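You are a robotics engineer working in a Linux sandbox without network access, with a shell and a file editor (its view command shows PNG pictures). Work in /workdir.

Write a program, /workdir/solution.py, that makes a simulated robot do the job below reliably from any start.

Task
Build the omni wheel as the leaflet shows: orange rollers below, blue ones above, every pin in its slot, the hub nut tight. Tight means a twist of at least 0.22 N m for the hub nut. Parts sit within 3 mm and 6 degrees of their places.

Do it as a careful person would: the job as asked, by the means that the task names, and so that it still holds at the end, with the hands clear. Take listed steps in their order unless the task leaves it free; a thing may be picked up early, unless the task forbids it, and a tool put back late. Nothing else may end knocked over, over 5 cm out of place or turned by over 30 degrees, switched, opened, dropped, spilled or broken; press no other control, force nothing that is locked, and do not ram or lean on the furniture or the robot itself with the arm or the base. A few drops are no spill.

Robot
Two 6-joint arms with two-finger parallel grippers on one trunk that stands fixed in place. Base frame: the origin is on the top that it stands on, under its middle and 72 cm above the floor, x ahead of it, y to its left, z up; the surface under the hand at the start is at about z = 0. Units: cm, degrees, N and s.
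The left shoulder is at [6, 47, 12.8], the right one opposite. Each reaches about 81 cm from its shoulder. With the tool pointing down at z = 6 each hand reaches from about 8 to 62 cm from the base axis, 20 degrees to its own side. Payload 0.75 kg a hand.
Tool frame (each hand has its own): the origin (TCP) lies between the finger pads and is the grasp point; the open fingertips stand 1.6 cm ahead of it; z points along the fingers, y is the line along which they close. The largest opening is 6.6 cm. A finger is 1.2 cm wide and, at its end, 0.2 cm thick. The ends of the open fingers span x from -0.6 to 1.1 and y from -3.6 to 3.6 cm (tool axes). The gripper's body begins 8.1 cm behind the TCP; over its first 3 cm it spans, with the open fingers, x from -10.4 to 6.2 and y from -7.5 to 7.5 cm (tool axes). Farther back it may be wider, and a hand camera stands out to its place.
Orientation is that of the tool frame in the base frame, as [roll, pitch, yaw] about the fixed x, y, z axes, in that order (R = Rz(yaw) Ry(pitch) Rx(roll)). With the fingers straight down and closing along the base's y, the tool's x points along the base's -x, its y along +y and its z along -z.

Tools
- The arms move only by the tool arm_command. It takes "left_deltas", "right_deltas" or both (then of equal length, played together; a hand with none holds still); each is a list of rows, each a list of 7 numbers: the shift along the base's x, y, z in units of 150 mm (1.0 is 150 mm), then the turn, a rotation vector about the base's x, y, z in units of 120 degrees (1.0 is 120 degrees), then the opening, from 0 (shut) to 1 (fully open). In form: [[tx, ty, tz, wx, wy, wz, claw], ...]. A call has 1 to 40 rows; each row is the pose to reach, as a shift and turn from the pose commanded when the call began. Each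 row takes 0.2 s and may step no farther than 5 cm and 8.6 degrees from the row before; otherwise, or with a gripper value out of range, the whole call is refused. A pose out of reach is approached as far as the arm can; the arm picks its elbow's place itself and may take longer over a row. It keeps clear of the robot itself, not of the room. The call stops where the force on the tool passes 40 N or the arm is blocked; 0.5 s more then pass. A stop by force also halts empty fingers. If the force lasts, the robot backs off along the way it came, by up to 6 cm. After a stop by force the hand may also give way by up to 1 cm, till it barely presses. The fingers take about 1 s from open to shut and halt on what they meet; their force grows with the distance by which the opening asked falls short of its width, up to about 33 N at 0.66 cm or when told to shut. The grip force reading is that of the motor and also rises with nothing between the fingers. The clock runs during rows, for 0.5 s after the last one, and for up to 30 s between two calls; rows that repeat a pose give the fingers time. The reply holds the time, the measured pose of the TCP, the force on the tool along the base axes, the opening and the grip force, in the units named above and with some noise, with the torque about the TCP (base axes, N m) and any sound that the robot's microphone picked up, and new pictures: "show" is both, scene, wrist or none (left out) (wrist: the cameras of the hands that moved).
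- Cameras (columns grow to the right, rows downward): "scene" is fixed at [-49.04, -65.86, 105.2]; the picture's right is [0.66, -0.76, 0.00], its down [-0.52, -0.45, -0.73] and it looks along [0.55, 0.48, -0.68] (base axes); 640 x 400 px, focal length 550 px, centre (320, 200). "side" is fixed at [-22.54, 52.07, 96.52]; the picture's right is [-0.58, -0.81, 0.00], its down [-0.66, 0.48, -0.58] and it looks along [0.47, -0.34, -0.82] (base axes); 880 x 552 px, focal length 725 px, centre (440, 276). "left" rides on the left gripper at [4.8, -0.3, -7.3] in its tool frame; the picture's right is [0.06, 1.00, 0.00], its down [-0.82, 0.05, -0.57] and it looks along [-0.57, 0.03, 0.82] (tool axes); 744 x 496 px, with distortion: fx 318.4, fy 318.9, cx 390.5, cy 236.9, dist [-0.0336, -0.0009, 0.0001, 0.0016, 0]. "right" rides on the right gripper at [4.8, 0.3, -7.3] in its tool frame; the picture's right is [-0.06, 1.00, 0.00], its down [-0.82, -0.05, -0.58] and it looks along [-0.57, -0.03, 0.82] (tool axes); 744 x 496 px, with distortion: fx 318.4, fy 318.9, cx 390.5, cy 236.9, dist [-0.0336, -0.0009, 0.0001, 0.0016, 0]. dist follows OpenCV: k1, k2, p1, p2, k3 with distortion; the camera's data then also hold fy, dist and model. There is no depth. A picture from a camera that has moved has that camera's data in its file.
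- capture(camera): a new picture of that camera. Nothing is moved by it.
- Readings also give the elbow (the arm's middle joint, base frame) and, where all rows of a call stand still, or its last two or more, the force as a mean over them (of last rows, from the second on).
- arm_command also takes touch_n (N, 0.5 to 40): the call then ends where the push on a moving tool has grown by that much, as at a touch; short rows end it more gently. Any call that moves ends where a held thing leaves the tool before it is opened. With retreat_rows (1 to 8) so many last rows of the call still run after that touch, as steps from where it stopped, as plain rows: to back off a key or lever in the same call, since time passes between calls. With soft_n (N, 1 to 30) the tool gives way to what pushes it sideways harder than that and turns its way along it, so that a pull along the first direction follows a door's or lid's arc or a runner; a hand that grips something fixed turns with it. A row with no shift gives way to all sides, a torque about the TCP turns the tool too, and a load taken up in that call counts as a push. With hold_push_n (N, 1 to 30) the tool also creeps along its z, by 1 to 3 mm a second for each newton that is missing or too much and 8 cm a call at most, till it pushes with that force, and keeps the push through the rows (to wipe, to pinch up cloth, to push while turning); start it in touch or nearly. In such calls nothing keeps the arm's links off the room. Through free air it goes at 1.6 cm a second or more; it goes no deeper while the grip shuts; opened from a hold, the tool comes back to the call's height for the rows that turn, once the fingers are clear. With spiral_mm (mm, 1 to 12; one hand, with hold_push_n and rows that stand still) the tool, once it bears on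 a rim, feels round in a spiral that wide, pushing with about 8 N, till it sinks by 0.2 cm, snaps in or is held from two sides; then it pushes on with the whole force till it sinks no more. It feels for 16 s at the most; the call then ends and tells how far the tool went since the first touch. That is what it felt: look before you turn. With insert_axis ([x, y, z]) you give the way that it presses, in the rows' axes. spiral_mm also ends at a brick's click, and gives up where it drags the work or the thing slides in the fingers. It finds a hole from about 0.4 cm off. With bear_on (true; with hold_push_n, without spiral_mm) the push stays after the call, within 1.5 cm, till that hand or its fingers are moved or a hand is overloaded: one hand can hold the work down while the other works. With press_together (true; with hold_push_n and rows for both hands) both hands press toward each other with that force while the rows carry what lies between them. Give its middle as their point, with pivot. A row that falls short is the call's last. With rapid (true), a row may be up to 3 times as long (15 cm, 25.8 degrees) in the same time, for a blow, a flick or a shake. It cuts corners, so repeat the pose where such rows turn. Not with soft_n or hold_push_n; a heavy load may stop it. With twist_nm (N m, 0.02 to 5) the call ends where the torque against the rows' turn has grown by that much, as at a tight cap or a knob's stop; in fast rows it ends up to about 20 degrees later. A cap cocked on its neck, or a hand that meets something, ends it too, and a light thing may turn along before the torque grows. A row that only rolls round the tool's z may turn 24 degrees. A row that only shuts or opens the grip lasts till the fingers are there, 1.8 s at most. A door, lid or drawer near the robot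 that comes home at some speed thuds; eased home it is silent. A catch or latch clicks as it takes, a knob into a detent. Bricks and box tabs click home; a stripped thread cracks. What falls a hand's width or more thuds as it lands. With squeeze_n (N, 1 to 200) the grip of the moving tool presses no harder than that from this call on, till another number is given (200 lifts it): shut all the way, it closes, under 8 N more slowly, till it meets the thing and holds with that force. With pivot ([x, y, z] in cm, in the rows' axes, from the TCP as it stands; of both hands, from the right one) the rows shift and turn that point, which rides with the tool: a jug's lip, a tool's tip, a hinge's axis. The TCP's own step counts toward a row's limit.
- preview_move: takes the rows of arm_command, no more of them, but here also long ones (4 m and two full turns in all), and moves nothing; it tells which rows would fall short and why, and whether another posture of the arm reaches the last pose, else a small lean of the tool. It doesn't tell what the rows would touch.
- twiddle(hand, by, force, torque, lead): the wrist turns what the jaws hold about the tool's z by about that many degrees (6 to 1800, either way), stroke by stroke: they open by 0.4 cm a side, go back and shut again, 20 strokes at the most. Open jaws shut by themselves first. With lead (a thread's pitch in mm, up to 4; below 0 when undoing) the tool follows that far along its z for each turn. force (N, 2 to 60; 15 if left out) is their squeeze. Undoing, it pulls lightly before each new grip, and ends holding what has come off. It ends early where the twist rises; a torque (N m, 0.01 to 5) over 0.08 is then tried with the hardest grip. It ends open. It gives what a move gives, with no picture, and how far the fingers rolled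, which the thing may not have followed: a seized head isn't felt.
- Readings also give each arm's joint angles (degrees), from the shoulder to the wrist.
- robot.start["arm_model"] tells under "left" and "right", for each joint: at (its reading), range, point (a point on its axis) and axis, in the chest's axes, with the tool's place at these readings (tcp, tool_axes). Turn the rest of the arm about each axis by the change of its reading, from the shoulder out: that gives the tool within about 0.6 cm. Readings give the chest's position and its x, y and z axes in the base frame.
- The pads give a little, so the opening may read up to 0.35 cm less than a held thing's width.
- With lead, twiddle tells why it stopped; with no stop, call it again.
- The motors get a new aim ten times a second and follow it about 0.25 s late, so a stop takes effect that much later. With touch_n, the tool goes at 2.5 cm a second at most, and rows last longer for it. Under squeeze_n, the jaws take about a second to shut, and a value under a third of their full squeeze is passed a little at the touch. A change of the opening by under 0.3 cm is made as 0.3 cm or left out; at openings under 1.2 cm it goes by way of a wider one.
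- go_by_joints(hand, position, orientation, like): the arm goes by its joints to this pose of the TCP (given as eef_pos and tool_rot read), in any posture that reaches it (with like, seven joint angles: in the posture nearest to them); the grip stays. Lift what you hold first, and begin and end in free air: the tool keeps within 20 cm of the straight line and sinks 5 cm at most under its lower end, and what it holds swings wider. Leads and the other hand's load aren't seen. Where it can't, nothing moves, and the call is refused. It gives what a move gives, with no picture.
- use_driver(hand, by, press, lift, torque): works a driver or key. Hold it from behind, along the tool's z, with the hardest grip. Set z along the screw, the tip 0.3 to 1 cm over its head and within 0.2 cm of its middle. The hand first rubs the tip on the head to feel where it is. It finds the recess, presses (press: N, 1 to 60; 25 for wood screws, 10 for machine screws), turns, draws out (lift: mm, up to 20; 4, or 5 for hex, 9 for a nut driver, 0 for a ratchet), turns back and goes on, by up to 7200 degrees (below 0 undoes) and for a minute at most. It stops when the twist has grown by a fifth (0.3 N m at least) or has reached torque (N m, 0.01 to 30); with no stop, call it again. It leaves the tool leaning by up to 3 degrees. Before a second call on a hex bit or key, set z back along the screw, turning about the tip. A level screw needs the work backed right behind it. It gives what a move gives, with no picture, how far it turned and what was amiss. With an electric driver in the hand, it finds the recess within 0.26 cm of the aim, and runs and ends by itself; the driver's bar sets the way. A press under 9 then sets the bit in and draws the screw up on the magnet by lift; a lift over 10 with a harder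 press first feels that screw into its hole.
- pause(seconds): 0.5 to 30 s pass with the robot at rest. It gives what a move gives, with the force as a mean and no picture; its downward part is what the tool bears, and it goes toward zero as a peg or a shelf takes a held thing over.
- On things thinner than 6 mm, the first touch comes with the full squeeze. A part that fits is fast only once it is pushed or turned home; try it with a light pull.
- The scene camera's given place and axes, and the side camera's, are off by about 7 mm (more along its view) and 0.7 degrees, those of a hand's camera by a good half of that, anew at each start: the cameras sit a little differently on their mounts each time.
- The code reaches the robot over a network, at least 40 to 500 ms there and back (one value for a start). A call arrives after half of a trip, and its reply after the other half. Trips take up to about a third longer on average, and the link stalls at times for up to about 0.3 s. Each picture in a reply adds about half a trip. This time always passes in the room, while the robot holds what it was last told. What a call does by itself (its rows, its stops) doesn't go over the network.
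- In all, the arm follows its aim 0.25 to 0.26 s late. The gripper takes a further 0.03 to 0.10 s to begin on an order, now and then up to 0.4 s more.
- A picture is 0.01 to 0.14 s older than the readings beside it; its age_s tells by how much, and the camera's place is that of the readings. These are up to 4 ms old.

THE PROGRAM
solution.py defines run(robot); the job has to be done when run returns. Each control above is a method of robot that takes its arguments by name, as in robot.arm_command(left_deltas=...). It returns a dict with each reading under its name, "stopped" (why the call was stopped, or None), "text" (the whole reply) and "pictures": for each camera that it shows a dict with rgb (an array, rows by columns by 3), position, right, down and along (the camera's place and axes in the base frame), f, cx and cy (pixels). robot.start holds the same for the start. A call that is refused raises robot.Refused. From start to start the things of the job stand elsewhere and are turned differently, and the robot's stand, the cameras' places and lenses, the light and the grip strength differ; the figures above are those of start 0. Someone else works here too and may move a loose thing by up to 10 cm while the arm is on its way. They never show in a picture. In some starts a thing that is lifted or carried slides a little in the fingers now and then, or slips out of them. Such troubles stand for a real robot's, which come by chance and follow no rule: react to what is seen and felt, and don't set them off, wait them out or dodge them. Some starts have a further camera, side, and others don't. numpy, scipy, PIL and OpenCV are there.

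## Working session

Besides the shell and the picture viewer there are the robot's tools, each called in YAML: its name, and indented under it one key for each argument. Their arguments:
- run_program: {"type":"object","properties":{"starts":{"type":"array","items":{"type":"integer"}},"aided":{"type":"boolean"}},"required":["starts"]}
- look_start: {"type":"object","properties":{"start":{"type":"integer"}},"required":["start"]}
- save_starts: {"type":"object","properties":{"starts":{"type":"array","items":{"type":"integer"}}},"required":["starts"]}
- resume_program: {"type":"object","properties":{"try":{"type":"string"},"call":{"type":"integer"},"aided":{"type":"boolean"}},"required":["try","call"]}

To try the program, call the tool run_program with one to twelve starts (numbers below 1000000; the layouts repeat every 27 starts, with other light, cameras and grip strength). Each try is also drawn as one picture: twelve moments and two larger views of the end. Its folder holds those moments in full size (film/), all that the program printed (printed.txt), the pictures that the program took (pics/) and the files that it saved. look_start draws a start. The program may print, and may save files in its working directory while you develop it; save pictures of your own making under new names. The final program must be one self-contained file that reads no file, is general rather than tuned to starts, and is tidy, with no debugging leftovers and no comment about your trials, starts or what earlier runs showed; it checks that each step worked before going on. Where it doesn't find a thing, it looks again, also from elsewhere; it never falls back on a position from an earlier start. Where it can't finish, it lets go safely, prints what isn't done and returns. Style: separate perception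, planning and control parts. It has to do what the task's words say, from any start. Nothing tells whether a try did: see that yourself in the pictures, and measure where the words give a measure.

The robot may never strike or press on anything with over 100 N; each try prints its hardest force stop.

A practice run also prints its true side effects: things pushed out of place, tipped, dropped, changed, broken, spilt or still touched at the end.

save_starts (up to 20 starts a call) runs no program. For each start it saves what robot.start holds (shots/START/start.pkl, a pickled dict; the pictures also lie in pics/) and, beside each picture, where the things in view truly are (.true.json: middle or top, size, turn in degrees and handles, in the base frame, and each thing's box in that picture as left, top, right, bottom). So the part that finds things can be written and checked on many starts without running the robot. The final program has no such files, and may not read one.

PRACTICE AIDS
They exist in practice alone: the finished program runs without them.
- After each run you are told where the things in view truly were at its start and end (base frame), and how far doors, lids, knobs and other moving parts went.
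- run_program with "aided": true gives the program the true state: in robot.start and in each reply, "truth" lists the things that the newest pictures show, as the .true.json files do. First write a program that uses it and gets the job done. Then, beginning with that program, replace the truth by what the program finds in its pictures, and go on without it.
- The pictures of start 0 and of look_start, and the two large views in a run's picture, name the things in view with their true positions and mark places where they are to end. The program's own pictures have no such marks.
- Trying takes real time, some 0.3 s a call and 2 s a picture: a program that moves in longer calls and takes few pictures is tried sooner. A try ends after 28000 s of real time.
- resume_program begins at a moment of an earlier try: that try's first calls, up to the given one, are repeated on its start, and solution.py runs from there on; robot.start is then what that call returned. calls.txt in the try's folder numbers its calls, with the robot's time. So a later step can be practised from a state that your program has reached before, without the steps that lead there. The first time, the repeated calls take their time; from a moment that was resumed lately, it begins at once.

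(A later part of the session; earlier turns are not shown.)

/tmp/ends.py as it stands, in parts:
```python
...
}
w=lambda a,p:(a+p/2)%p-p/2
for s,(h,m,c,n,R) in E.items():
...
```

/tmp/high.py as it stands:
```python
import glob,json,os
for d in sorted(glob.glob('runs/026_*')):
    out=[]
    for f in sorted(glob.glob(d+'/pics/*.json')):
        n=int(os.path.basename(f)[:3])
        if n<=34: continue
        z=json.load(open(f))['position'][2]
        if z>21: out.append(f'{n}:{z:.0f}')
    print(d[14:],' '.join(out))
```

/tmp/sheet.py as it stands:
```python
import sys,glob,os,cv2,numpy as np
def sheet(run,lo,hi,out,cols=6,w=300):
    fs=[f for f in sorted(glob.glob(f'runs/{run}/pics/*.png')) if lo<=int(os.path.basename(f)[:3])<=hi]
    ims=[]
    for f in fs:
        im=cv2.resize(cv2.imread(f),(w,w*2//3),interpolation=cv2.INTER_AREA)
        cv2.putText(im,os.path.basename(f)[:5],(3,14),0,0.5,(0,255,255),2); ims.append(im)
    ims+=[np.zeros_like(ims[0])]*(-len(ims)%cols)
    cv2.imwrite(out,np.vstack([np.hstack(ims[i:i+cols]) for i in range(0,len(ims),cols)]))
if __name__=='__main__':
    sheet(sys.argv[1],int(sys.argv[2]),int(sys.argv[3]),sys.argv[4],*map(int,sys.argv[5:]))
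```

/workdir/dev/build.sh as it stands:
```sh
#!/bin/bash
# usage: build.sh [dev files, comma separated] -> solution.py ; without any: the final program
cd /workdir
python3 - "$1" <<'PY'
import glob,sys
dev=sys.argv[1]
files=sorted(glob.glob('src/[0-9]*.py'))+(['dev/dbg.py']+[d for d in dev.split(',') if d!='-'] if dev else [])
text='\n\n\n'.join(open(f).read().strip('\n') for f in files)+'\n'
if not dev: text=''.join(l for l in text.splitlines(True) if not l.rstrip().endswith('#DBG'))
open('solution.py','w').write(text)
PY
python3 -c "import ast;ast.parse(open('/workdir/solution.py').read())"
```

```bash
cd /workdir && dev/build.sh && dev/brief.sh 028
```

```text
028_start15  <[30 77] scene {'hub': 1, 'mid': 1, 'cov': 1, 'ora': 6, 'blu': 6, 'rac': 4, >  | 30:ora[17, -3]r c1 hd+ | 48:ora[35, 0]r c1 hd+ | 65:ora[47, 22]l c2 hd+ | 82:ora[13, 10]r c2 hd+ | 100:ora[5, 15]l c2 hd+ | 116:ora[45, 6]l c4 hhd+ | 135:mid[15, 31]l c11 ++++++ <[137 318] NUT forced doubt> ++hgg+ | 160:blu[51, -52]r c2 hd+ | 176:blu[11, -11]r c2 hd+ | 191:blu[44, -26]r c2 hd+ | 206:blu[17, -31]r c3 hd+ | 225:blu[50, -39]r c4 hd+ | 241:blu[46, -16]r c4 hd+ | 260:cov[22, -56]r c2 ++++++ <[262 571] NUT forced doubt> ++hgg+ | 284:hub[36, -42]r c3 hg+t+tt+tt+tt+tt+tttttttT0.07+tttttttT0.05+ttT0.14tT0.57 <[385 785] #171 refind cover sup 0.66 n 465 moved [ 0.25 0.18 0.01 0.18 0.47> + <Done: wheel is built and its nut is tight.>  <real 964> 
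028_start8  <[31 88] scene {'hub': 1, 'mid': 1, 'cov': 1, 'ora': 6, 'blu': 6, 'rac': 4, >  | 31:ora[38, 12]l c1 hd+ | 46:ora[33, 6]l c1 hd+ | 62:ora[36, 0]r c2 hd+ | 80:ora[45, 22]l c2 hd+ | 96:ora[10, 23]l c6 hd+ | 112:ora[21, 40]l c8 hd+ | 127:mid[44, 47]l c0 ++++++ <[129 327] NUT forced doubt> ++hhgg+ | 156:blu[45, 15]l c2 hd+ | 171:blu[14, -12]r c1 hd+ | 188:blu[12, -26]r c2 hhd+ | 207:blu[45, -11]r c4 hd+ | 223:blu[38, -12]r c4 hd+ | 238:blu[52, -23]r c8 hd+ | 255:cov[34, -35]r c0 ++++++ <[257 622] NUT forced doubt> ++hhgg+ | 282:hub[45, -19]r c3 hgg+t+tt+tt+tt+tt+tttttttT-0.01+tttttttT0.07+ttT0.28T0.21T0.09tT0.28T0.26T0.4T0.37+tT0.51 <[402 918] #178 refind cover sup 0.72 n 441 moved [ 0.33 -0.09 -0.01 0.15 0.> + <Done: wheel is built and its nut is tight.>  <real 1114> 
```

```bash
cd /workdir && dev/build.sh && python3 dev/unused.py; grep -c -i "dbg\|_forced\|open(" solution.py; awk 'length>120' solution.py | wc -l; md5sum solution.py; ls runs | grep -c -E "start(783000|810002|837003|864005|891007|918010|945012|972013|999017|27020|54023|81024)$"
```

```text
unused ['run']
undefined set()
0
0
a1dca373b291dd5578ab0e92b8a7bf16  solution.py
0
```

run_program:
  starts: [783000,810002,837003,864005,891007,918010,945012,972013,999017,27020,54023,81024]

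```text
start 783000: the program ran to its end; ended at 857 s after 388 calls; force stops 0; side effects: none; picture: runs/029_start783000/film.png
truly, at the start (base frame, cm): wheel hub middle [30.5, 8.0, 4.0], turned -171.0 degrees; middle plate middle [40.3, 53.3, 2.2], turned -69.0 degrees; cover plate middle [22.5, -36.1, 1.1], turned -20.0 degrees; roller middle [47.4, 4.0, 1.1], turned 135.0 degrees; roller middle [19.7, 20.3, 1.1], turned -154.0 degrees; roller middle [14.3, 8.4, 1.1], turned 82.0 degrees; roller middle [47.5, 14.0, 1.1], turned 16.0 degrees; roller middle [45.9, 26.7, 1.1], turned 135.0 degrees; roller middle [5.4, 31.8, 1.1], turned -58.0 degrees; roller middle [44.6, -2.6, 1.1], turned 37.0 degrees; roller middle [26.5, 18.8, 1.3], turned -10.0 degrees; roller middle [37.7, -5.9, 1.7], turned -95.0 degrees; roller middle [18.1, -9.5, 1.1], turned 6.0 degrees; roller middle [14.5, 0.9, 1.1], turned -55.0 degrees; roller middle [35.9, -23.5, 1.1], turned 162.0 degrees; hub nut middle [12.4, -16.0, 0.8], turned 50.0 degrees
truly, at the end (base frame, cm): wheel hub middle [30.5, 8.1, 4.0], turned -174.0 degrees; middle plate middle [30.5, 8.2, 3.9], turned -54.0 degrees; cover plate middle [30.5, 8.2, 5.3], turned 66.0 degrees; roller middle [25.3, 7.6, 1.5], turned 96.0 degrees; roller middle [28.4, 3.4, 1.5], turned 156.0 degrees; roller middle [33.5, 4.0, 1.5], turned 35.0 degrees; roller middle [35.6, 8.6, 1.5], turned 96.0 degrees; roller middle [32.6, 12.8, 1.5], turned 156.0 degrees; roller middle [27.5, 12.3, 1.5], turned -144.0 degrees; roller middle [25.7, 10.2, 4.0], turned 66.0 degrees; roller middle [35.2, 6.1, 4.0], turned 66.0 degrees; roller middle [26.3, 5.2, 4.0], turned -54.0 degrees; roller middle [30.0, 13.3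, 4.0], turned 6.0 degrees; roller middle [34.7, 11.1, 4.0], turned -54.0 degrees; roller middle [31.0, 3.1, 4.0], turned -174.0 degrees; hub nut middle [30.5, 8.1, 7.2], turned 25.0 degrees
Done: the wheel is built and its nut is tight.

start 810002: the program ran to its end; ended at 982 s after 412 calls; force stops 1, the hardest at 40 N; side effects: none; picture: runs/029_start810002/film.png
truly, at the start (base frame, cm): wheel hub middle [32.5, -2.2, 4.0], turned 21.0 degrees; middle plate middle [35.7, 46.6, 2.2], turned -4.0 degrees; cover plate middle [25.9, -39.5, 1.1], turned -98.0 degrees; roller middle [45.0, 22.5, 1.1], turned -173.0 degrees; roller middle [6.3, 13.7, 1.1], turned 94.0 degrees; roller middle [46.3, -7.7, 1.1], turned 109.0 degrees; roller middle [39.8, 33.5, 1.1], turned -93.0 degrees; roller middle [10.9, 1.3, 1.1], turned -178.0 degrees; roller middle [46.0, 12.8, 1.1], turned -120.0 degrees; roller middle [45.7, -16.1, 1.1], turned -152.0 degrees; roller middle [13.1, -24.9, 1.1], turned 3.0 degrees; roller middle [46.1, -24.4, 1.1], turned 40.0 degrees; roller middle [47.2, 0.5, 1.1], turned -83.0 degrees; roller middle [12.1, -12.8, 1.1], turned 169.0 degrees; roller middle [16.8, -7.1, 1.1], turned 54.0 degrees; hub nut middle [49.4, -34.6, 0.8], turned -170.0 degrees
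truly, at the end (base frame, cm): wheel hub middle [32.4, -2.1, 4.0], turned 7.0 degrees; middle plate middle [32.5, -2.1, 3.9], turned 6.0 degrees; cover plate middle [32.5, -2.1, 5.3], turned -114.0 degrees; roller middle [27.3, -2.7, 1.5], turned -83.0 degrees; roller middle [37.6, -1.4, 1.5], turned 97.0 degrees; roller middle [35.6, -6.2, 1.5], turned 37.0 degrees; roller middle [34.5, 2.7, 1.5], turned -23.0 degrees; roller middle [30.4, -6.9, 1.5], turned 157.0 degrees; roller middle [29.3, 2.1, 1.5], turned -143.0 degrees; roller middle [31.8, 3.1, 4.0], turned -174.0 degrees; roller middle [33.1, -7.2, 4.0], turned 6.0 degrees; roller middle [37.2, -4.1, 4.0], turned 66.0 degrees; roller middle [36.6, 1.1, 4.0], turned -54.0 degrees; roller middle [28.3, -5.2, 4.0], turned 126.0 degrees; roller middle [27.7, 0.0, 4.0], turned 66.0 degrees; hub nut middle [32.4, -2.1, 7.2], turned 162.0 degrees
Done: the wheel is built and its nut is tight.

start 837003: the program ran to its end; ended at 901 s after 431 calls; force stops 0; side effects: none; picture: runs/029_start837003/film.png
truly, at the start (base frame, cm): wheel hub middle [16.7, 7.2, 4.0], turned -81.0 degrees; middle plate middle [41.6, 48.8, 2.2], turned 121.0 degrees; cover plate middle [28.2, -35.7, 1.1], turned -46.0 degrees; roller middle [41.5, 16.5, 1.1], turned -30.0 degrees; roller middle [40.5, 27.6, 1.1], turned -28.0 degrees; roller middle [41.7, -2.1, 1.1], turned -45.0 degrees; roller middle [32.2, 8.8, 1.3], turned 72.0 degrees; roller middle [11.0, 26.2, 1.1], turned 107.0 degrees; roller middle [11.9, 20.4, 1.1], turned 175.0 degrees; roller middle [41.9, 9.7, 1.1], turned 61.0 degrees; roller middle [4.4, -9.1, 1.1], turned -38.0 degrees; roller middle [28.9, 1.0, 1.3], turned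 115.0 degrees; roller middle [33.1, -19.5, 1.9], turned -74.0 degrees; roller middle [43.4, -21.5, 1.1], turned 164.0 degrees; roller middle [40.8, -13.5, 1.1], turned -151.0 degrees; hub nut middle [55.3, -31.1, 0.8], turned -44.0 degrees
truly, at the end (base frame, cm): wheel hub middle [16.1, 7.6, 4.0], turned -174.0 degrees; middle plate middle [16.1, 7.7, 3.8], turned 5.0 degrees; cover plate middle [16.0, 7.7, 5.3], turned -115.0 degrees; roller middle [11.1, 7.1, 1.3], turned -84.0 degrees; roller middle [14.0, 3.0, 1.4], turned 156.0 degrees; roller middle [18.3, 12.3, 1.5], turned 155.0 degrees; roller middle [19.1, 3.5, 1.5], turned 36.0 degrees; roller middle [13.2, 11.9, 1.3], turned 35.0 degrees; roller middle [21.2, 8.1, 1.6], turned 95.0 degrees; roller middle [20.2, 10.6, 4.1], turned -55.0 degrees; roller middle [11.5, 9.9, 3.9], turned -115.0 degrees; roller middle [20.7, 5.4, 4.1], turned 65.0 degrees; roller middle [15.6, 12.8, 4.0], turned -175.0 degrees; roller middle [11.9, 4.8, 3.9], turned 125.0 degrees; roller middle [16.5, 2.6, 4.0], turned -175.0 degrees; hub nut middle [16.0, 7.6, 7.2], turned -145.0 degrees
Done: the wheel is built and its nut is tight.

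start 864005: the program ran to its end; ended at 816 s after 399 calls; force stops 0; side effects: none; picture: runs/029_start864005/film.png
truly, at the start (base frame, cm): wheel hub middle [31.9, 10.0, 4.0], turned -90.0 degrees; middle plate middle [39.3, 50.0, 2.2], turned 48.0 degrees; cover plate middle [13.2, -18.0, 1.1], turned 131.0 degrees; roller middle [26.9, 20.9, 1.2], turned -134.0 degrees; roller middle [17.3, 35.1, 1.1], turned -66.0 degrees; roller middle [6.7, 18.0, 1.1], turned 12.0 degrees; roller middle [15.2, 11.9, 1.1], turned 82.0 degrees; roller middle [24.9, 33.5, 1.3], turned -5.0 degrees; roller middle [45.2, -1.4, 1.1], turned 55.0 degrees; roller middle [46.4, -16.3, 1.1], turned 142.0 degrees; roller middle [44.8, 24.5, 1.1], turned -179.0 degrees; roller middle [52.2, -8.5, 1.1], turned 22.0 degrees; roller middle [18.3, 4.9, 1.1], turned -152.0 degrees; roller middle [51.1, -33.0, 1.1], turned -144.0 degrees; roller middle [40.9, -30.3, 1.1], turned -171.0 degrees; hub nut middle [37.7, -22.6, 0.8], turned 2.0 degrees
truly, at the end (base frame, cm): wheel hub middle [31.8, 10.4, 4.0], turned -90.0 degrees; middle plate middle [31.8, 10.5, 3.9], turned 29.0 degrees; cover plate middle [31.8, 10.5, 5.3], turned 149.0 degrees; roller middle [27.4, 13.1, 1.5], turned -120.0 degrees; roller middle [36.3, 7.9, 1.5], turned -121.0 degrees; roller middle [36.4, 13.0, 1.5], turned -60.0 degrees; roller middle [27.4, 7.9, 1.5], turned 120.0 degrees; roller middle [31.9, 15.6, 1.5], turned 0.0 degrees; roller middle [31.8, 5.3, 1.5], turned 0.0 degrees; roller middle [29.3, 6.1, 4.0], turned 149.0 degrees; roller middle [29.4, 15.0, 4.0], turned -151.0 degrees; roller middle [37.0, 10.4, 4.0], turned 89.0 degrees; roller middle [34.5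, 14.8, 4.0], turned 149.0 degrees; roller middle [26.7, 10.6, 4.0], turned -91.0 degrees; roller middle [34.4, 6.0, 4.0], turned -151.0 degrees; hub nut middle [31.8, 10.4, 7.2], turned -1.0 degrees
Done: the wheel is built and its nut is tight.

start 891007: the program ran to its end; ended at 827 s after 393 calls; force stops 0; side effects: none; picture: runs/029_start891007/film.png
truly, at the start (base frame, cm): wheel hub middle [25.8, 1.0, 4.0], turned 10.0 degrees; middle plate middle [35.6, 45.6, 2.2], turned 111.0 degrees; cover plate middle [28.0, -40.4, 1.1], turned 167.0 degrees; roller middle [39.9, 29.5, 1.1], turned 41.0 degrees; roller middle [5.0, 9.9, 1.1], turned 108.0 degrees; roller middle [22.5, 35.9, 1.1], turned -18.0 degrees; roller middle [28.4, 30.7, 1.3], turned -88.0 degrees; roller middle [7.0, 20.6, 1.1], turned -120.0 degrees; roller middle [40.2, 16.0, 1.1], turned 169.0 degrees; roller middle [11.7, -2.4, 1.1], turned 91.0 degrees; roller middle [5.8, -11.7, 1.1], turned -70.0 degrees; roller middle [40.0, 8.8, 1.1], turned 1.0 degrees; roller middle [41.1, -18.9, 1.1], turned 146.0 degrees; roller middle [30.0, -26.6, 1.5], turned 1.0 degrees; roller middle [40.5, -5.2, 1.1], turned -43.0 degrees; hub nut middle [43.5, -33.8, 0.8], turned -97.0 degrees
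truly, at the end (base frame, cm): wheel hub middle [25.6, 1.3, 4.0], turned 2.0 degrees; middle plate middle [25.6, 1.4, 3.9], turned 122.0 degrees; cover plate middle [25.6, 1.4, 5.3], turned -179.0 degrees; roller middle [23.2, -3.2, 1.5], turned -28.0 degrees; roller middle [28.3, -3.0, 1.5], turned 32.0 degrees; roller middle [22.8, 5.8, 1.5], turned 32.0 degrees; roller middle [30.7, 1.5, 1.5], turned -88.0 degrees; roller middle [20.4, 1.1, 1.5], turned -89.0 degrees; roller middle [28.0, 5.9, 1.5], turned 151.0 degrees; roller middle [25.7, -3.8, 4.0], turned 1.0 degrees; roller middle [21.2, -1.3, 4.0], turned -59.0 degrees; roller middle [30.0, 4.1, 4.0], turned -59.0 degrees; roller middle [30.1, -1.1, 4.0], turned 61.0 degrees; roller middle [25.5, 6.6, 4.0], turned 1.0 degrees; roller middle [21.0, 3.8, 4.0], turned -119.0 degrees; hub nut middle [25.6, 1.3, 7.2], turned -122.0 degrees
Done: the wheel is built and its nut is tight.

start 918010: the program ran to its end; ended at 843 s after 392 calls; force stops 0; side effects: none; picture: runs/029_start918010/film.png
truly, at the start (base frame, cm): wheel hub middle [33.3, 9.9, 4.0], turned 94.0 degrees; middle plate middle [27.9, 54.8, 2.2], turned 42.0 degrees; cover plate middle [22.9, -35.8, 1.1], turned 136.0 degrees; roller middle [19.2, -3.3, 1.1], turned 72.0 degrees; roller middle [45.2, 20.8, 1.1], turned 100.0 degrees; roller middle [11.9, 19.4, 1.1], turned 14.0 degrees; roller middle [19.5, 12.6, 1.1], turned 6.0 degrees; roller middle [13.9, 27.2, 1.1], turned 169.0 degrees; roller middle [28.9, 39.9, 1.1], turned -93.0 degrees; roller middle [46.9, -1.7, 1.1], turned 36.0 degrees; roller middle [18.2, 3.9, 1.1], turned -29.0 degrees; roller middle [16.1, -10.1, 1.1], turned -5.0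 degrees; roller middle [45.7, 5.4, 1.1], turned -93.0 degrees; roller middle [28.1, -16.5, 1.5], turned -158.0 degrees; roller middle [46.8, 12.4, 1.1], turned -169.0 degrees; hub nut middle [48.8, -17.3, 0.8], turned -59.0 degrees
truly, at the end (base frame, cm): wheel hub middle [33.2, 10.0, 4.0], turned 85.0 degrees; middle plate middle [33.2, 10.0, 3.9], turned 24.0 degrees; cover plate middle [33.2, 10.0, 5.3], turned 24.0 degrees; roller middle [32.8, 4.8, 1.5], turned -5.0 degrees; roller middle [33.7, 15.2, 1.5], turned 175.0 degrees; roller middle [37.4, 7.0, 1.5], turned 55.0 degrees; roller middle [29.0, 13.0, 1.5], turned 55.0 degrees; roller middle [28.5, 7.8, 1.5], turned 115.0 degrees; roller middle [37.9, 12.2, 1.5], turned -65.0 degrees; roller middle [35.3, 5.3, 4.0], turned 25.0 degrees; roller middle [36.3, 14.2, 4.0], turned -36.0 degrees; roller middle [30.2, 5.8, 4.0], turned -36.0 degrees; roller middle [28.1, 10.6, 4.0], turned -96.0 degrees; roller middle [31.1, 14.7, 4.0], turned -156.0 degrees; roller middle [38.3, 9.5, 4.0], turned -96.0 degrees; hub nut middle [33.2, 10.0, 7.2], turned -122.0 degrees
Done: the wheel is built and its nut is tight.

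start 945012: the program ran to its end; ended at 871 s after 415 calls; force stops 0; side effects: none; picture: runs/029_start945012/film.png
truly, at the start (base frame, cm): wheel hub middle [40.6, -4.1, 4.0], turned -5.0 degrees; middle plate middle [37.2, 44.4, 2.2], turned 97.0 degrees; cover plate middle [27.5, -44.2, 1.1], turned 4.0 degrees; roller middle [25.5, 7.9, 1.3], turned -113.0 degrees; roller middle [12.9, 21.1, 1.1], turned 53.0 degrees; roller middle [46.3, 9.6, 1.1], turned -110.0 degrees; roller middle [46.7, 32.4, 1.1], turned -59.0 degrees; roller middle [31.3, 7.4, 1.3], turned 112.0 degrees; roller middle [17.5, 13.3, 1.1], turned 162.0 degrees; roller middle [16.2, -3.5, 1.1], turned 113.0 degrees; roller middle [48.6, -31.2, 1.1], turned 50.0 degrees; roller middle [39.9, -40.6, 1.1], turned 39.0 degrees; roller middle [16.5, 6.8, 1.1], turned -125.0 degrees; roller middle [26.6, 0.4, 1.3], turned -106.0 degrees; roller middle [45.7, -23.3, 1.1], turned -74.0 degrees; hub nut middle [53.1, -24.0, 0.8], turned -39.0 degrees
truly, at the end (base frame, cm): wheel hub middle [40.5, -4.1, 4.0], turned -14.0 degrees; middle plate middle [40.5, -4.1, 3.9], turned 46.0 degrees; cover plate middle [40.5, -4.1, 5.3], turned -14.0 degrees; roller middle [41.9, -9.0, 1.5], turned -164.0 degrees; roller middle [39.1, 0.9, 1.5], turned 17.0 degrees; roller middle [44.0, -0.3, 1.5], turned -44.0 degrees; roller middle [35.5, -2.9, 1.5], turned -104.0 degrees; roller middle [45.5, -5.2, 1.5], turned 76.0 degrees; roller middle [37.0, -7.7, 1.5], turned 136.0 degrees; roller middle [41.7, 0.9, 4.0], turned 166.0 degrees; roller middle [36.8, -0.5, 4.0], turned 47.0 degrees; roller middle [39.3, -9.1, 4.0], turned -14.0 degrees; roller middle [44.2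, -7.6, 4.0], turned -134.0 degrees; roller middle [45.4, -2.6, 4.0], turned -74.0 degrees; roller middle [35.6, -5.5, 4.0], turned -73.0 degrees; hub nut middle [40.5, -4.1, 7.2], turned 13.0 degrees
Done: the wheel is built and its nut is tight.

start 972013: the program ran to its end; ended at 826 s after 373 calls; force stops 0; side effects: none; picture: runs/029_start972013/film.png
truly, at the start (base frame, cm): wheel hub middle [31.1, -12.0, 4.0], turned -87.0 degrees; middle plate middle [15.5, 24.5, 2.2], turned -87.0 degrees; cover plate middle [25.1, -52.4, 1.1], turned 58.0 degrees; roller middle [46.7, 2.7, 1.1], turned -25.0 degrees; roller middle [12.4, -17.2, 1.1], turned -153.0 degrees; roller middle [49.7, 16.0, 1.1], turned -79.0 degrees; roller middle [15.7, -8.6, 1.1], turned -45.0 degrees; roller middle [11.0, 1.9, 1.1], turned 118.0 degrees; roller middle [42.7, -6.0, 1.2], turned -168.0 degrees; roller middle [37.9, -26.3, 1.5], turned 3.0 degrees; roller middle [19.6, -24.7, 1.1], turned 169.0 degrees; roller middle [8.6, -24.4, 1.1], turned -112.0 degrees; roller middle [46.3, -36.4, 1.1], turned -64.0 degrees; roller middle [39.5, -55.4, 1.1], turned 102.0 degrees; roller middle [26.2, -34.1, 1.8], turned 116.0 degrees; hub nut middle [46.4, -15.7, 0.8], turned -40.0 degrees
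truly, at the end (base frame, cm): wheel hub middle [31.1, -11.4, 4.0], turned -99.0 degrees; middle plate middle [31.2, -11.4, 3.9], turned 21.0 degrees; cover plate middle [31.2, -11.4, 5.3], turned 21.0 degrees; roller middle [27.1, -8.2, 1.5], turned -129.0 degrees; roller middle [30.4, -16.5, 1.5], turned 171.0 degrees; roller middle [31.9, -6.4, 1.5], turned -9.0 degrees; roller middle [26.4, -13.2, 1.5], turned -69.0 degrees; roller middle [36.0, -9.5, 1.5], turned 111.0 degrees; roller middle [35.2, -14.6, 1.5], turned -129.0 degrees; roller middle [34.4, -7.4, 4.0], turned 141.0 degrees; roller middle [36.2, -12.2, 4.0], turned 81.0 degrees; roller middle [26.1, -10.6, 4.0], turned -99.0 degrees; roller middle [33.0, -16.2, 4.0], turned 21.0 degrees; roller middle [29.3, -6.6, 4.0], turned 21.0 degrees; roller middle [27.9, -15.3, 4.0], turned 141.0 degrees; hub nut middle [31.1, -11.4, 7.2], turned -70.0 degrees
Done: the wheel is built and its nut is tight.

start 999017: the program ran to its end; ended at 895 s after 400 calls; force stops 0; side effects: none; picture: runs/029_start999017/film.png
truly, at the start (base frame, cm): wheel hub middle [31.9, -10.0, 4.0], turned -99.0 degrees; middle plate middle [24.0, 29.2, 2.2], turned -66.0 degrees; cover plate middle [36.5, -51.4, 1.1], turned 35.0 degrees; roller middle [44.8, 30.3, 1.1], turned 40.0 degrees; roller middle [9.6, 8.3, 1.1], turned 15.0 degrees; roller middle [46.7, -9.4, 1.1], turned 131.0 degrees; roller middle [47.8, -2.8, 1.1], turned 102.0 degrees; roller middle [14.4, -14.2, 1.1], turned 90.0 degrees; roller middle [43.0, 15.9, 1.5], turned 170.0 degrees; roller middle [37.9, -21.3, 1.1], turned 172.0 degrees; roller middle [11.0, -22.0, 1.1], turned 26.0 degrees; roller middle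 [11.6, -29.2, 1.1], turned -17.0 degrees; roller middle [18.1, -3.8, 1.1], turned 58.0 degrees; roller middle [46.0, -21.5, 1.1], turned 131.0 degrees; roller middle [18.0, -21.6, 1.1], turned 0.0 degrees; hub nut middle [46.8, -34.2, 0.8], turned -62.0 degrees
truly, at the end (base frame, cm): wheel hub middle [32.0, -9.9, 4.0], turned -101.0 degrees; middle plate middle [32.0, -9.8, 3.9], turned -161.0 degrees; cover plate middle [31.9, -9.8, 5.3], turned 19.0 degrees; roller middle [33.0, -4.9, 1.5], turned -11.0 degrees; roller middle [27.1, -11.5, 1.5], turned -71.0 degrees; roller middle [35.8, -13.2, 1.5], turned 49.0 degrees; roller middle [31.0, -14.9, 1.5], turned 169.0 degrees; roller middle [28.1, -6.5, 1.5], turned 48.0 degrees; roller middle [36.8, -8.2, 1.5], turned -72.0 degrees; roller middle [35.3, -5.9, 4.0], turned 138.0 degrees; roller middle [33.6, -14.7, 4.0], turned 18.0 degrees; roller middle [28.5, -13.7, 4.0], turned -41.0 degrees; roller middle [26.9, -8.8, 4.0], turned 79.0 degrees; roller middle [30.3, -5.0, 4.0], turned -161.0 degrees; roller middle [37.0, -10.8, 4.0], turned 78.0 degrees; hub nut middle [32.0, -9.9, 7.2], turned -70.0 degrees
Done: the wheel is built and its nut is tight.

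start 27020: the program ran to its end; ended at 776 s after 379 calls; force stops 0; side effects: none; picture: runs/029_start27020/film.png
truly, at the start (base frame, cm): wheel hub middle [27.5, 10.6, 4.0], turned 90.0 degrees; middle plate middle [29.4, 52.1, 2.2], turned 78.0 degrees; cover plate middle [19.6, -29.5, 1.1], turned 115.0 degrees; roller middle [47.4, 48.0, 1.1], turned -67.0 degrees; roller middle [12.3, 34.2, 1.1], turned -84.0 degrees; roller middle [37.6, 20.4, 1.4], turned -106.0 degrees; roller middle [33.1, 41.2, 1.1], turned -26.0 degrees; roller middle [45.9, 33.2, 1.1], turned 37.0 degrees; roller middle [11.8, 26.3, 1.1], turned 152.0 degrees; roller middle [47.1, -5.8, 1.1], turned 62.0 degrees; roller middle [11.4, 10.1, 1.1], turned -19.0 degrees; roller middle [11.2, 4.2, 1.1], turned -87.0 degrees; roller middle [45.8, -12.7, 1.1], turned 52.0 degrees; roller middle [38.7, -35.1, 1.1], turned 75.0 degrees; roller middle [44.9, 7.9, 1.1], turned -51.0 degrees; hub nut middle [56.0, -17.8, 0.8], turned -134.0 degrees
truly, at the end (base frame, cm): wheel hub middle [27.7, 10.6, 4.0], turned 84.0 degrees; middle plate middle [27.7, 10.6, 3.9], turned 84.0 degrees; cover plate middle [27.7, 10.6, 5.3], turned -156.0 degrees; roller middle [23.5, 13.6, 1.5], turned -126.0 degrees; roller middle [28.2, 15.7, 1.5], turned -6.0 degrees; roller middle [23.0, 8.5, 1.5], turned -66.0 degrees; roller middle [31.9, 7.6, 1.5], turned 54.0 degrees; roller middle [32.4, 12.6, 1.5], turned 114.0 degrees; roller middle [27.2, 5.4, 1.5], turned 174.0 degrees; roller middle [22.6, 11.2, 4.0], turned 84.0 degrees; roller middle [30.7, 14.8, 4.0], turned -36.0 degrees; roller middle [25.6, 15.3, 4.0], turned -157.0 degrees; roller middle [29.7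, 5.9, 4.0], turned 23.0 degrees; roller middle [24.6, 6.5, 4.0], turned 143.0 degrees; roller middle [32.8, 10.0, 4.0], turned -97.0 degrees; hub nut middle [27.7, 10.6, 7.2], turned 24.0 degrees
Done: the wheel is built and its nut is tight.

start 54023: the program ran to its end; ended at 934 s after 376 calls; force stops 0; side effects: none; picture: runs/029_start54023/film.png
truly, at the start (base frame, cm): wheel hub middle [30.1, 1.4, 4.0], turned -92.0 degrees; middle plate middle [24.3, 39.9, 2.2], turned 63.0 degrees; cover plate middle [33.5, -44.6, 1.1], turned -98.0 degrees; roller middle [47.4, -1.2, 1.1], turned -34.0 degrees; roller middle [14.7, 15.7, 1.1], turned 144.0 degrees; roller middle [45.7, -6.4, 1.1], turned 174.0 degrees; roller middle [43.2, 6.3, 1.1], turned -58.0 degrees; roller middle [44.7, 17.3, 1.1], turned 88.0 degrees; roller middle [45.5, 26.4, 1.1], turned -79.0 degrees; roller middle [13.6, -2.6, 1.1], turned 138.0 degrees; roller middle [17.6, -35.1, 1.1], turned -150.0 degrees; roller middle [45.3, -26.8, 1.1], turned -166.0 degrees; roller middle [10.9, -18.5, 1.1], turned 6.0 degrees; roller middle [32.2, -8.8, 1.3], turned 154.0 degrees; roller middle [18.3, -20.2, 1.1], turned -67.0 degrees; hub nut middle [57.5, -24.4, 0.8], turned 110.0 degrees
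truly, at the end (base frame, cm): wheel hub middle [29.9, 1.8, 4.0], turned -95.0 degrees; middle plate middle [30.0, 1.8, 3.9], turned 86.0 degrees; cover plate middle [29.9, 1.9, 5.3], turned -94.0 degrees; roller middle [29.5, -3.3, 1.5], turned -5.0 degrees; roller middle [34.6, 4.0, 1.5], turned 116.0 degrees; roller middle [34.2, -1.1, 1.5], turned 55.0 degrees; roller middle [25.7, 4.7, 1.5], turned -125.0 degrees; roller middle [25.4, -0.4, 1.5], turned 115.0 degrees; roller middle [30.3, 6.9, 1.5], turned -5.0 degrees; roller middle [32.9, 6.1, 4.0], turned 146.0 degrees; roller middle [35.1, 1.5, 4.0], turned 86.0 degrees; roller middle [24.9, 2.2, 4.0], turned -94.0 degrees; roller middle [32.2, -2.8, 4.0], turned 26.0 degrees; roller middle [27.7, 6.5, 4.0], turned -154.0 degrees; roller middle [27.1, -2.4, 4.0], turned -34.0 degrees; hub nut middle [29.9, 1.8, 7.2], turned -118.0 degrees
Done: the wheel is built and its nut is tight.

start 81024: the program ran to its end; ended at 775 s after 387 calls; force stops 0; side effects: none; picture: runs/029_start81024/film.png
truly, at the start (base frame, cm): wheel hub middle [40.2, 14.4, 4.0], turned -89.0 degrees; middle plate middle [23.9, 53.2, 2.2], turned 135.0 degrees; cover plate middle [23.7, -37.3, 1.1], turned -133.0 degrees; roller middle [23.4, 4.3, 1.3], turned 94.0 degrees; roller middle [27.1, 12.2, 1.3], turned 156.0 degrees; roller middle [15.7, 26.7, 1.1], turned 126.0 degrees; roller middle [17.5, 17.4, 1.1], turned -175.0 degrees; roller middle [48.3, 33.5, 1.1], turned 178.0 degrees; roller middle [20.0, 38.0, 1.1], turned 157.0 degrees; roller middle [36.9, 4.1, 1.3], turned -118.0 degrees; roller middle [24.4, 18.3, 1.3], turned 93.0 degrees; roller middle [17.0, 11.6, 1.1], turned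 -46.0 degrees; roller middle [52.3, -21.8, 1.1], turned 81.0 degrees; roller middle [15.8, -3.8, 1.1], turned 148.0 degrees; roller middle [46.7, 2.0, 1.1], turned -47.0 degrees; hub nut middle [43.8, -24.0, 0.8], turned -107.0 degrees
truly, at the end (base frame, cm): wheel hub middle [40.9, 14.5, 4.0], turned -118.0 degrees; middle plate middle [40.9, 14.5, 3.9], turned 122.0 degrees; cover plate middle [41.0, 14.5, 5.3], turned -178.0 degrees; roller middle [43.6, 10.1, 1.5], turned 32.0 degrees; roller middle [35.8, 14.3, 1.5], turned 92.0 degrees; roller middle [43.3, 19.0, 1.5], turned 152.0 degrees; roller middle [38.6, 9.9, 1.5], turned 152.0 degrees; roller middle [46.0, 14.7, 1.5], turned 92.0 degrees; roller middle [38.2, 18.8, 1.5], turned -148.0 degrees; roller middle [40.8, 19.6, 4.0], turned -179.0 degrees; roller middle [36.4, 16.9, 4.0], turned 62.0 degrees; roller middle [45.3, 17.1, 4.0], turned -58.0 degrees; roller middle [36.6, 11.8, 4.0], turned 122.0 degrees; roller middle [45.4, 12.0, 4.0], turned 62.0 degrees; roller middle [41.1, 9.4, 4.0], turned 2.0 degrees; hub nut middle [40.9, 14.5, 7.2], turned -117.0 degrees
Done: the wheel is built and its nut is tight.
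```

```bash
cd /workdir; md5sum solution.py runs/029_start810002/solution.py; cat > /tmp/ends2.py <<'EOF'
import numpy as np,re
src=open('/tmp/ends.py').read()
E={
783000:[(30.5,8.1,-174),(30.5,8.2,-54),(30.5,8.2,66),(30.5,8.1,7.2),[(25.3,7.6,1.5,96),(28.4,3.4,1.5,156),(33.5,4,1.5,35),(35.6,8.6,1.5,96),(32.6,12.8,1.5,156),(27.5,12.3,1.5,-144),(25.7,10.2,4,66),(35.2,6.1,4,66),(26.3,5.2,4,-54),(30,13.3,4,6),(34.7,11.1,4,-54),(31,3.1,4,-174)]],
810002:[(32.4,-2.1,7),(32.5,-2.1,6),(32.5,-2.1,-114),(32.4,-2.1,7.2),[(27.3,-2.7,1.5,-83),(37.6,-1.4,1.5,97),(35.6,-6.2,1.5,37),(34.5,2.7,1.5,-23),(30.4,-6.9,1.5,157),(29.3,2.1,1.5,-143),(31.8,3.1,4,-174),(33.1,-7.2,4,6),(37.2,-4.1,4,66),(36.6,1.1,4,-54),(28.3,-5.2,4,126),(27.7,0,4,66)]],
837003:[(16.1,7.6,-174),(16.1,7.7,5),(16,7.7,-115),(16,7.6,7.2),[(11.1,7.1,1.3,-84),(14,3,1.4,156),(18.3,12.3,1.5,155),(19.1,3.5,1.5,36),(13.2,11.9,1.3,35),(21.2,8.1,1.6,95),(20.2,10.6,4.1,-55),(11.5,9.9,3.9,-115),(20.7,5.4,4.1,65),(15.6,12.8,4,-175),(11.9,4.8,3.9,125),(16.5,2.6,4,-175)]],
864005:[(31.8,10.4,-90),(31.8,10.5,29),(31.8,10.5,149),(31.8,10.4,7.2),[(27.4,13.1,1.5,-120),(36.3,7.9,1.5,-121),(36.4,13,1.5,-60),(27.4,7.9,1.5,120),(31.9,15.6,1.5,0),(31.8,5.3,1.5,0),(29.3,6.1,4,149),(29.4,15,4,-151),(37,10.4,4,89),(34.5,14.8,4,149),(26.7,10.6,4,-91),(34.4,6,4,-151)]],
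891007:[(25.6,1.3,2),(25.6,1.4,122),(25.6,1.4,-179),(25.6,1.3,7.2),[(23.2,-3.2,1.5,-28),(28.3,-3,1.5,32),(22.8,5.8,1.5,32),(30.7,1.5,1.5,-88),(20.4,1.1,1.5,-89),(28,5.9,1.5,151),(25.7,-3.8,4,1),(21.2,-1.3,4,-59),(30,4.1,4,-59),(30.1,-1.1,4,61),(25.5,6.6,4,1),(21,3.8,4,-119)]],
918010:[(33.2,10,85),(33.2,10,24),(33.2,10,24),(33.2,10,7.2),[(32.8,4.8,1.5,-5),(33.7,15.2,1.5,175),(37.4,7,1.5,55),(29,13,1.5,55),(28.5,7.8,1.5,115),(37.9,12.2,1.5,-65),(35.3,5.3,4,25),(36.3,14.2,4,-36),(30.2,5.8,4,-36),(28.1,10.6,4,-96),(31.1,14.7,4,-156),(38.3,9.5,4,-96)]],
945012:[(40.5,-4.1,-14),(40.5,-4.1,46),(40.5,-4.1,-14),(40.5,-4.1,7.2),[(41.9,-9,1.5,-164),(39.1,.9,1.5,17),(44,-.3,1.5,-44),(35.5,-2.9,1.5,-104),(45.5,-5.2,1.5,76),(37,-7.7,1.5,136),(41.7,.9,4,166),(36.8,-.5,4,47),(39.3,-9.1,4,-14),(44.2,-7.6,4,-134),(45.4,-2.6,4,-74),(35.6,-5.5,4,-73)]],
972013:[(31.1,-11.4,-99),(31.2,-11.4,21),(31.2,-11.4,21),(31.1,-11.4,7.2),[(27.1,-8.2,1.5,-129),(30.4,-16.5,1.5,171),(31.9,-6.4,1.5,-9),(26.4,-13.2,1.5,-69),(36,-9.5,1.5,111),(35.2,-14.6,1.5,-129),(34.4,-7.4,4,141),(36.2,-12.2,4,81),(26.1,-10.6,4,-99),(33,-16.2,4,21),(29.3,-6.6,4,21),(27.9,-15.3,4,141)]],
999017:[(32,-9.9,-101),(32,-9.8,-161),(31.9,-9.8,19),(32,-9.9,7.2),[(33,-4.9,1.5,-11),(27.1,-11.5,1.5,-71),(35.8,-13.2,1.5,49),(31,-14.9,1.5,169),(28.1,-6.5,1.5,48),(36.8,-8.2,1.5,-72),(35.3,-5.9,4,138),(33.6,-14.7,4,18),(28.5,-13.7,4,-41),(26.9,-8.8,4,79),(30.3,-5,4,-161),(37,-10.8,4,78)]],
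27020:[(27.7,10.6,84),(27.7,10.6,84),(27.7,10.6,-156),(27.7,10.6,7.2),[(23.5,13.6,1.5,-126),(28.2,15.7,1.5,-6),(23,8.5,1.5,-66),(31.9,7.6,1.5,54),(32.4,12.6,1.5,114),(27.2,5.4,1.5,174),(22.6,11.2,4,84),(30.7,14.8,4,-36),(25.6,15.3,4,-157),(29.7,5.9,4,23),(24.6,6.5,4,143),(32.8,10,4,-97)]],
54023:[(29.9,1.8,-95),(30,1.8,86),(29.9,1.9,-94),(29.9,1.8,7.2),[(29.5,-3.3,1.5,-5),(34.6,4,1.5,116),(34.2,-1.1,1.5,55),(25.7,4.7,1.5,-125),(25.4,-.4,1.5,115),(30.3,6.9,1.5,-5),(32.9,6.1,4,146),(35.1,1.5,4,86),(24.9,2.2,4,-94),(32.2,-2.8,4,26),(27.7,6.5,4,-154),(27.1,-2.4,4,-34)]],
81024:[(40.9,14.5,-118),(40.9,14.5,122),(41,14.5,-178),(40.9,14.5,7.2),[(43.6,10.1,1.5,32),(35.8,14.3,1.5,92),(43.3,19,1.5,152),(38.6,9.9,1.5,152),(46,14.7,1.5,92),(38.2,18.8,1.5,-148),(40.8,19.6,4,-179),(36.4,16.9,4,62),(45.3,17.1,4,-58),(36.6,11.8,4,122),(45.4,12,4,62),(41.1,9.4,4,2)]],
}
exec(src[src.index('w=lambda'):])
EOF
python3 /tmp/ends2.py; sed -i 's/026_/029_/' /tmp/high.py; python3 /tmp/high.py; grep -v -E "arm_command$|capture$" runs/029_start810002/calls.txt | head; 
python3 - <<'EOF'
import glob,cv2,numpy as np,os
ims=[]
for d in sorted(glob.glob('/workdir/runs/029_*')):
    f=sorted(glob.glob(d+'/pics/*.png'))[-1]
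    im=cv2.resize(cv2.imread(f)[0:300,200:580],(380,300)); cv2.putText(im,d.split('start')[-1],(3,20),0,0.7,(0,255,255),2); ims.append(im)
cv2.imwrite('/tmp/e.png',np.vstack([np.hstack(ims[i:i+4]) for i in (0,4,8)]))
EOF
python3 /tmp/sheet.py 029_start810002 30 999 /tmp/f.png 11 180
```

```text
a1dca373b291dd5578ab0e92b8a7bf16  solution.py
a1dca373b291dd5578ab0e92b8a7bf16  runs/029_start810002/solution.py
783000 seats 12 roller max 1.3 mm 1 deg plates 1.0 mm 0 deg
810002 seats 12 roller max 1.3 mm 1 deg plates 1.0 mm 1 deg
837003 seats 12 roller max 2.3 mm 1 deg plates 1.4 mm 1 deg
864005 seats 12 roller max 2.2 mm 1 deg plates 1.0 mm 1 deg
891007 seats 12 roller max 1.7 mm 1 deg plates 1.0 mm 1 deg
918010 seats 12 roller max 1.5 mm 1 deg plates 0.0 mm 1 deg
945012 seats 12 roller max 1.5 mm 1 deg plates 0.0 mm 0 deg
972013 seats 12 roller max 1.2 mm 0 deg plates 1.0 mm 0 deg
999017 seats 12 roller max 1.5 mm 1 deg plates 1.4 mm 0 deg
27020 seats 12 roller max 1.0 mm 1 deg plates 0.0 mm 0 deg
54023 seats 12 roller max 1.7 mm 1 deg plates 1.0 mm 1 deg
81024 seats 12 roller max 1.3 mm 1 deg plates 1.0 mm 0 deg
27020 35:24 37:24 40:24 82:41 156:22 164:21 284:24 326:22 420:26
54023 36:25 38:25 41:25 158:22 167:21 288:24 331:22 420:26
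783000 35:26 37:27 40:26 160:23 169:22 295:24 335:23 429:27
810002 37:24 39:25 43:24 182:22 310:24 341:23 458:27
81024 35:25 37:25 40:25 152:22 161:22 165:21 289:24 331:22 428:26
837003 35:26 37:25 40:25 186:22 195:21 317:24 351:23 474:26
864005 36:25 38:24 41:25 161:22 171:22 301:24 343:23 440:26
891007 35:26 37:26 40:26 163:22 172:21 224:41 310:24 336:23 433:26
918010 35:25 37:25 40:25 157:22 166:21 300:24 341:23 434:26
945012 35:27 37:27 40:27 164:23 309:24 458:27
972013 36:27 39:26 159:23 303:24 328:23 414:26
999017 35:26 37:27 40:26 176:22 237:41 321:24 347:23 442:26
```

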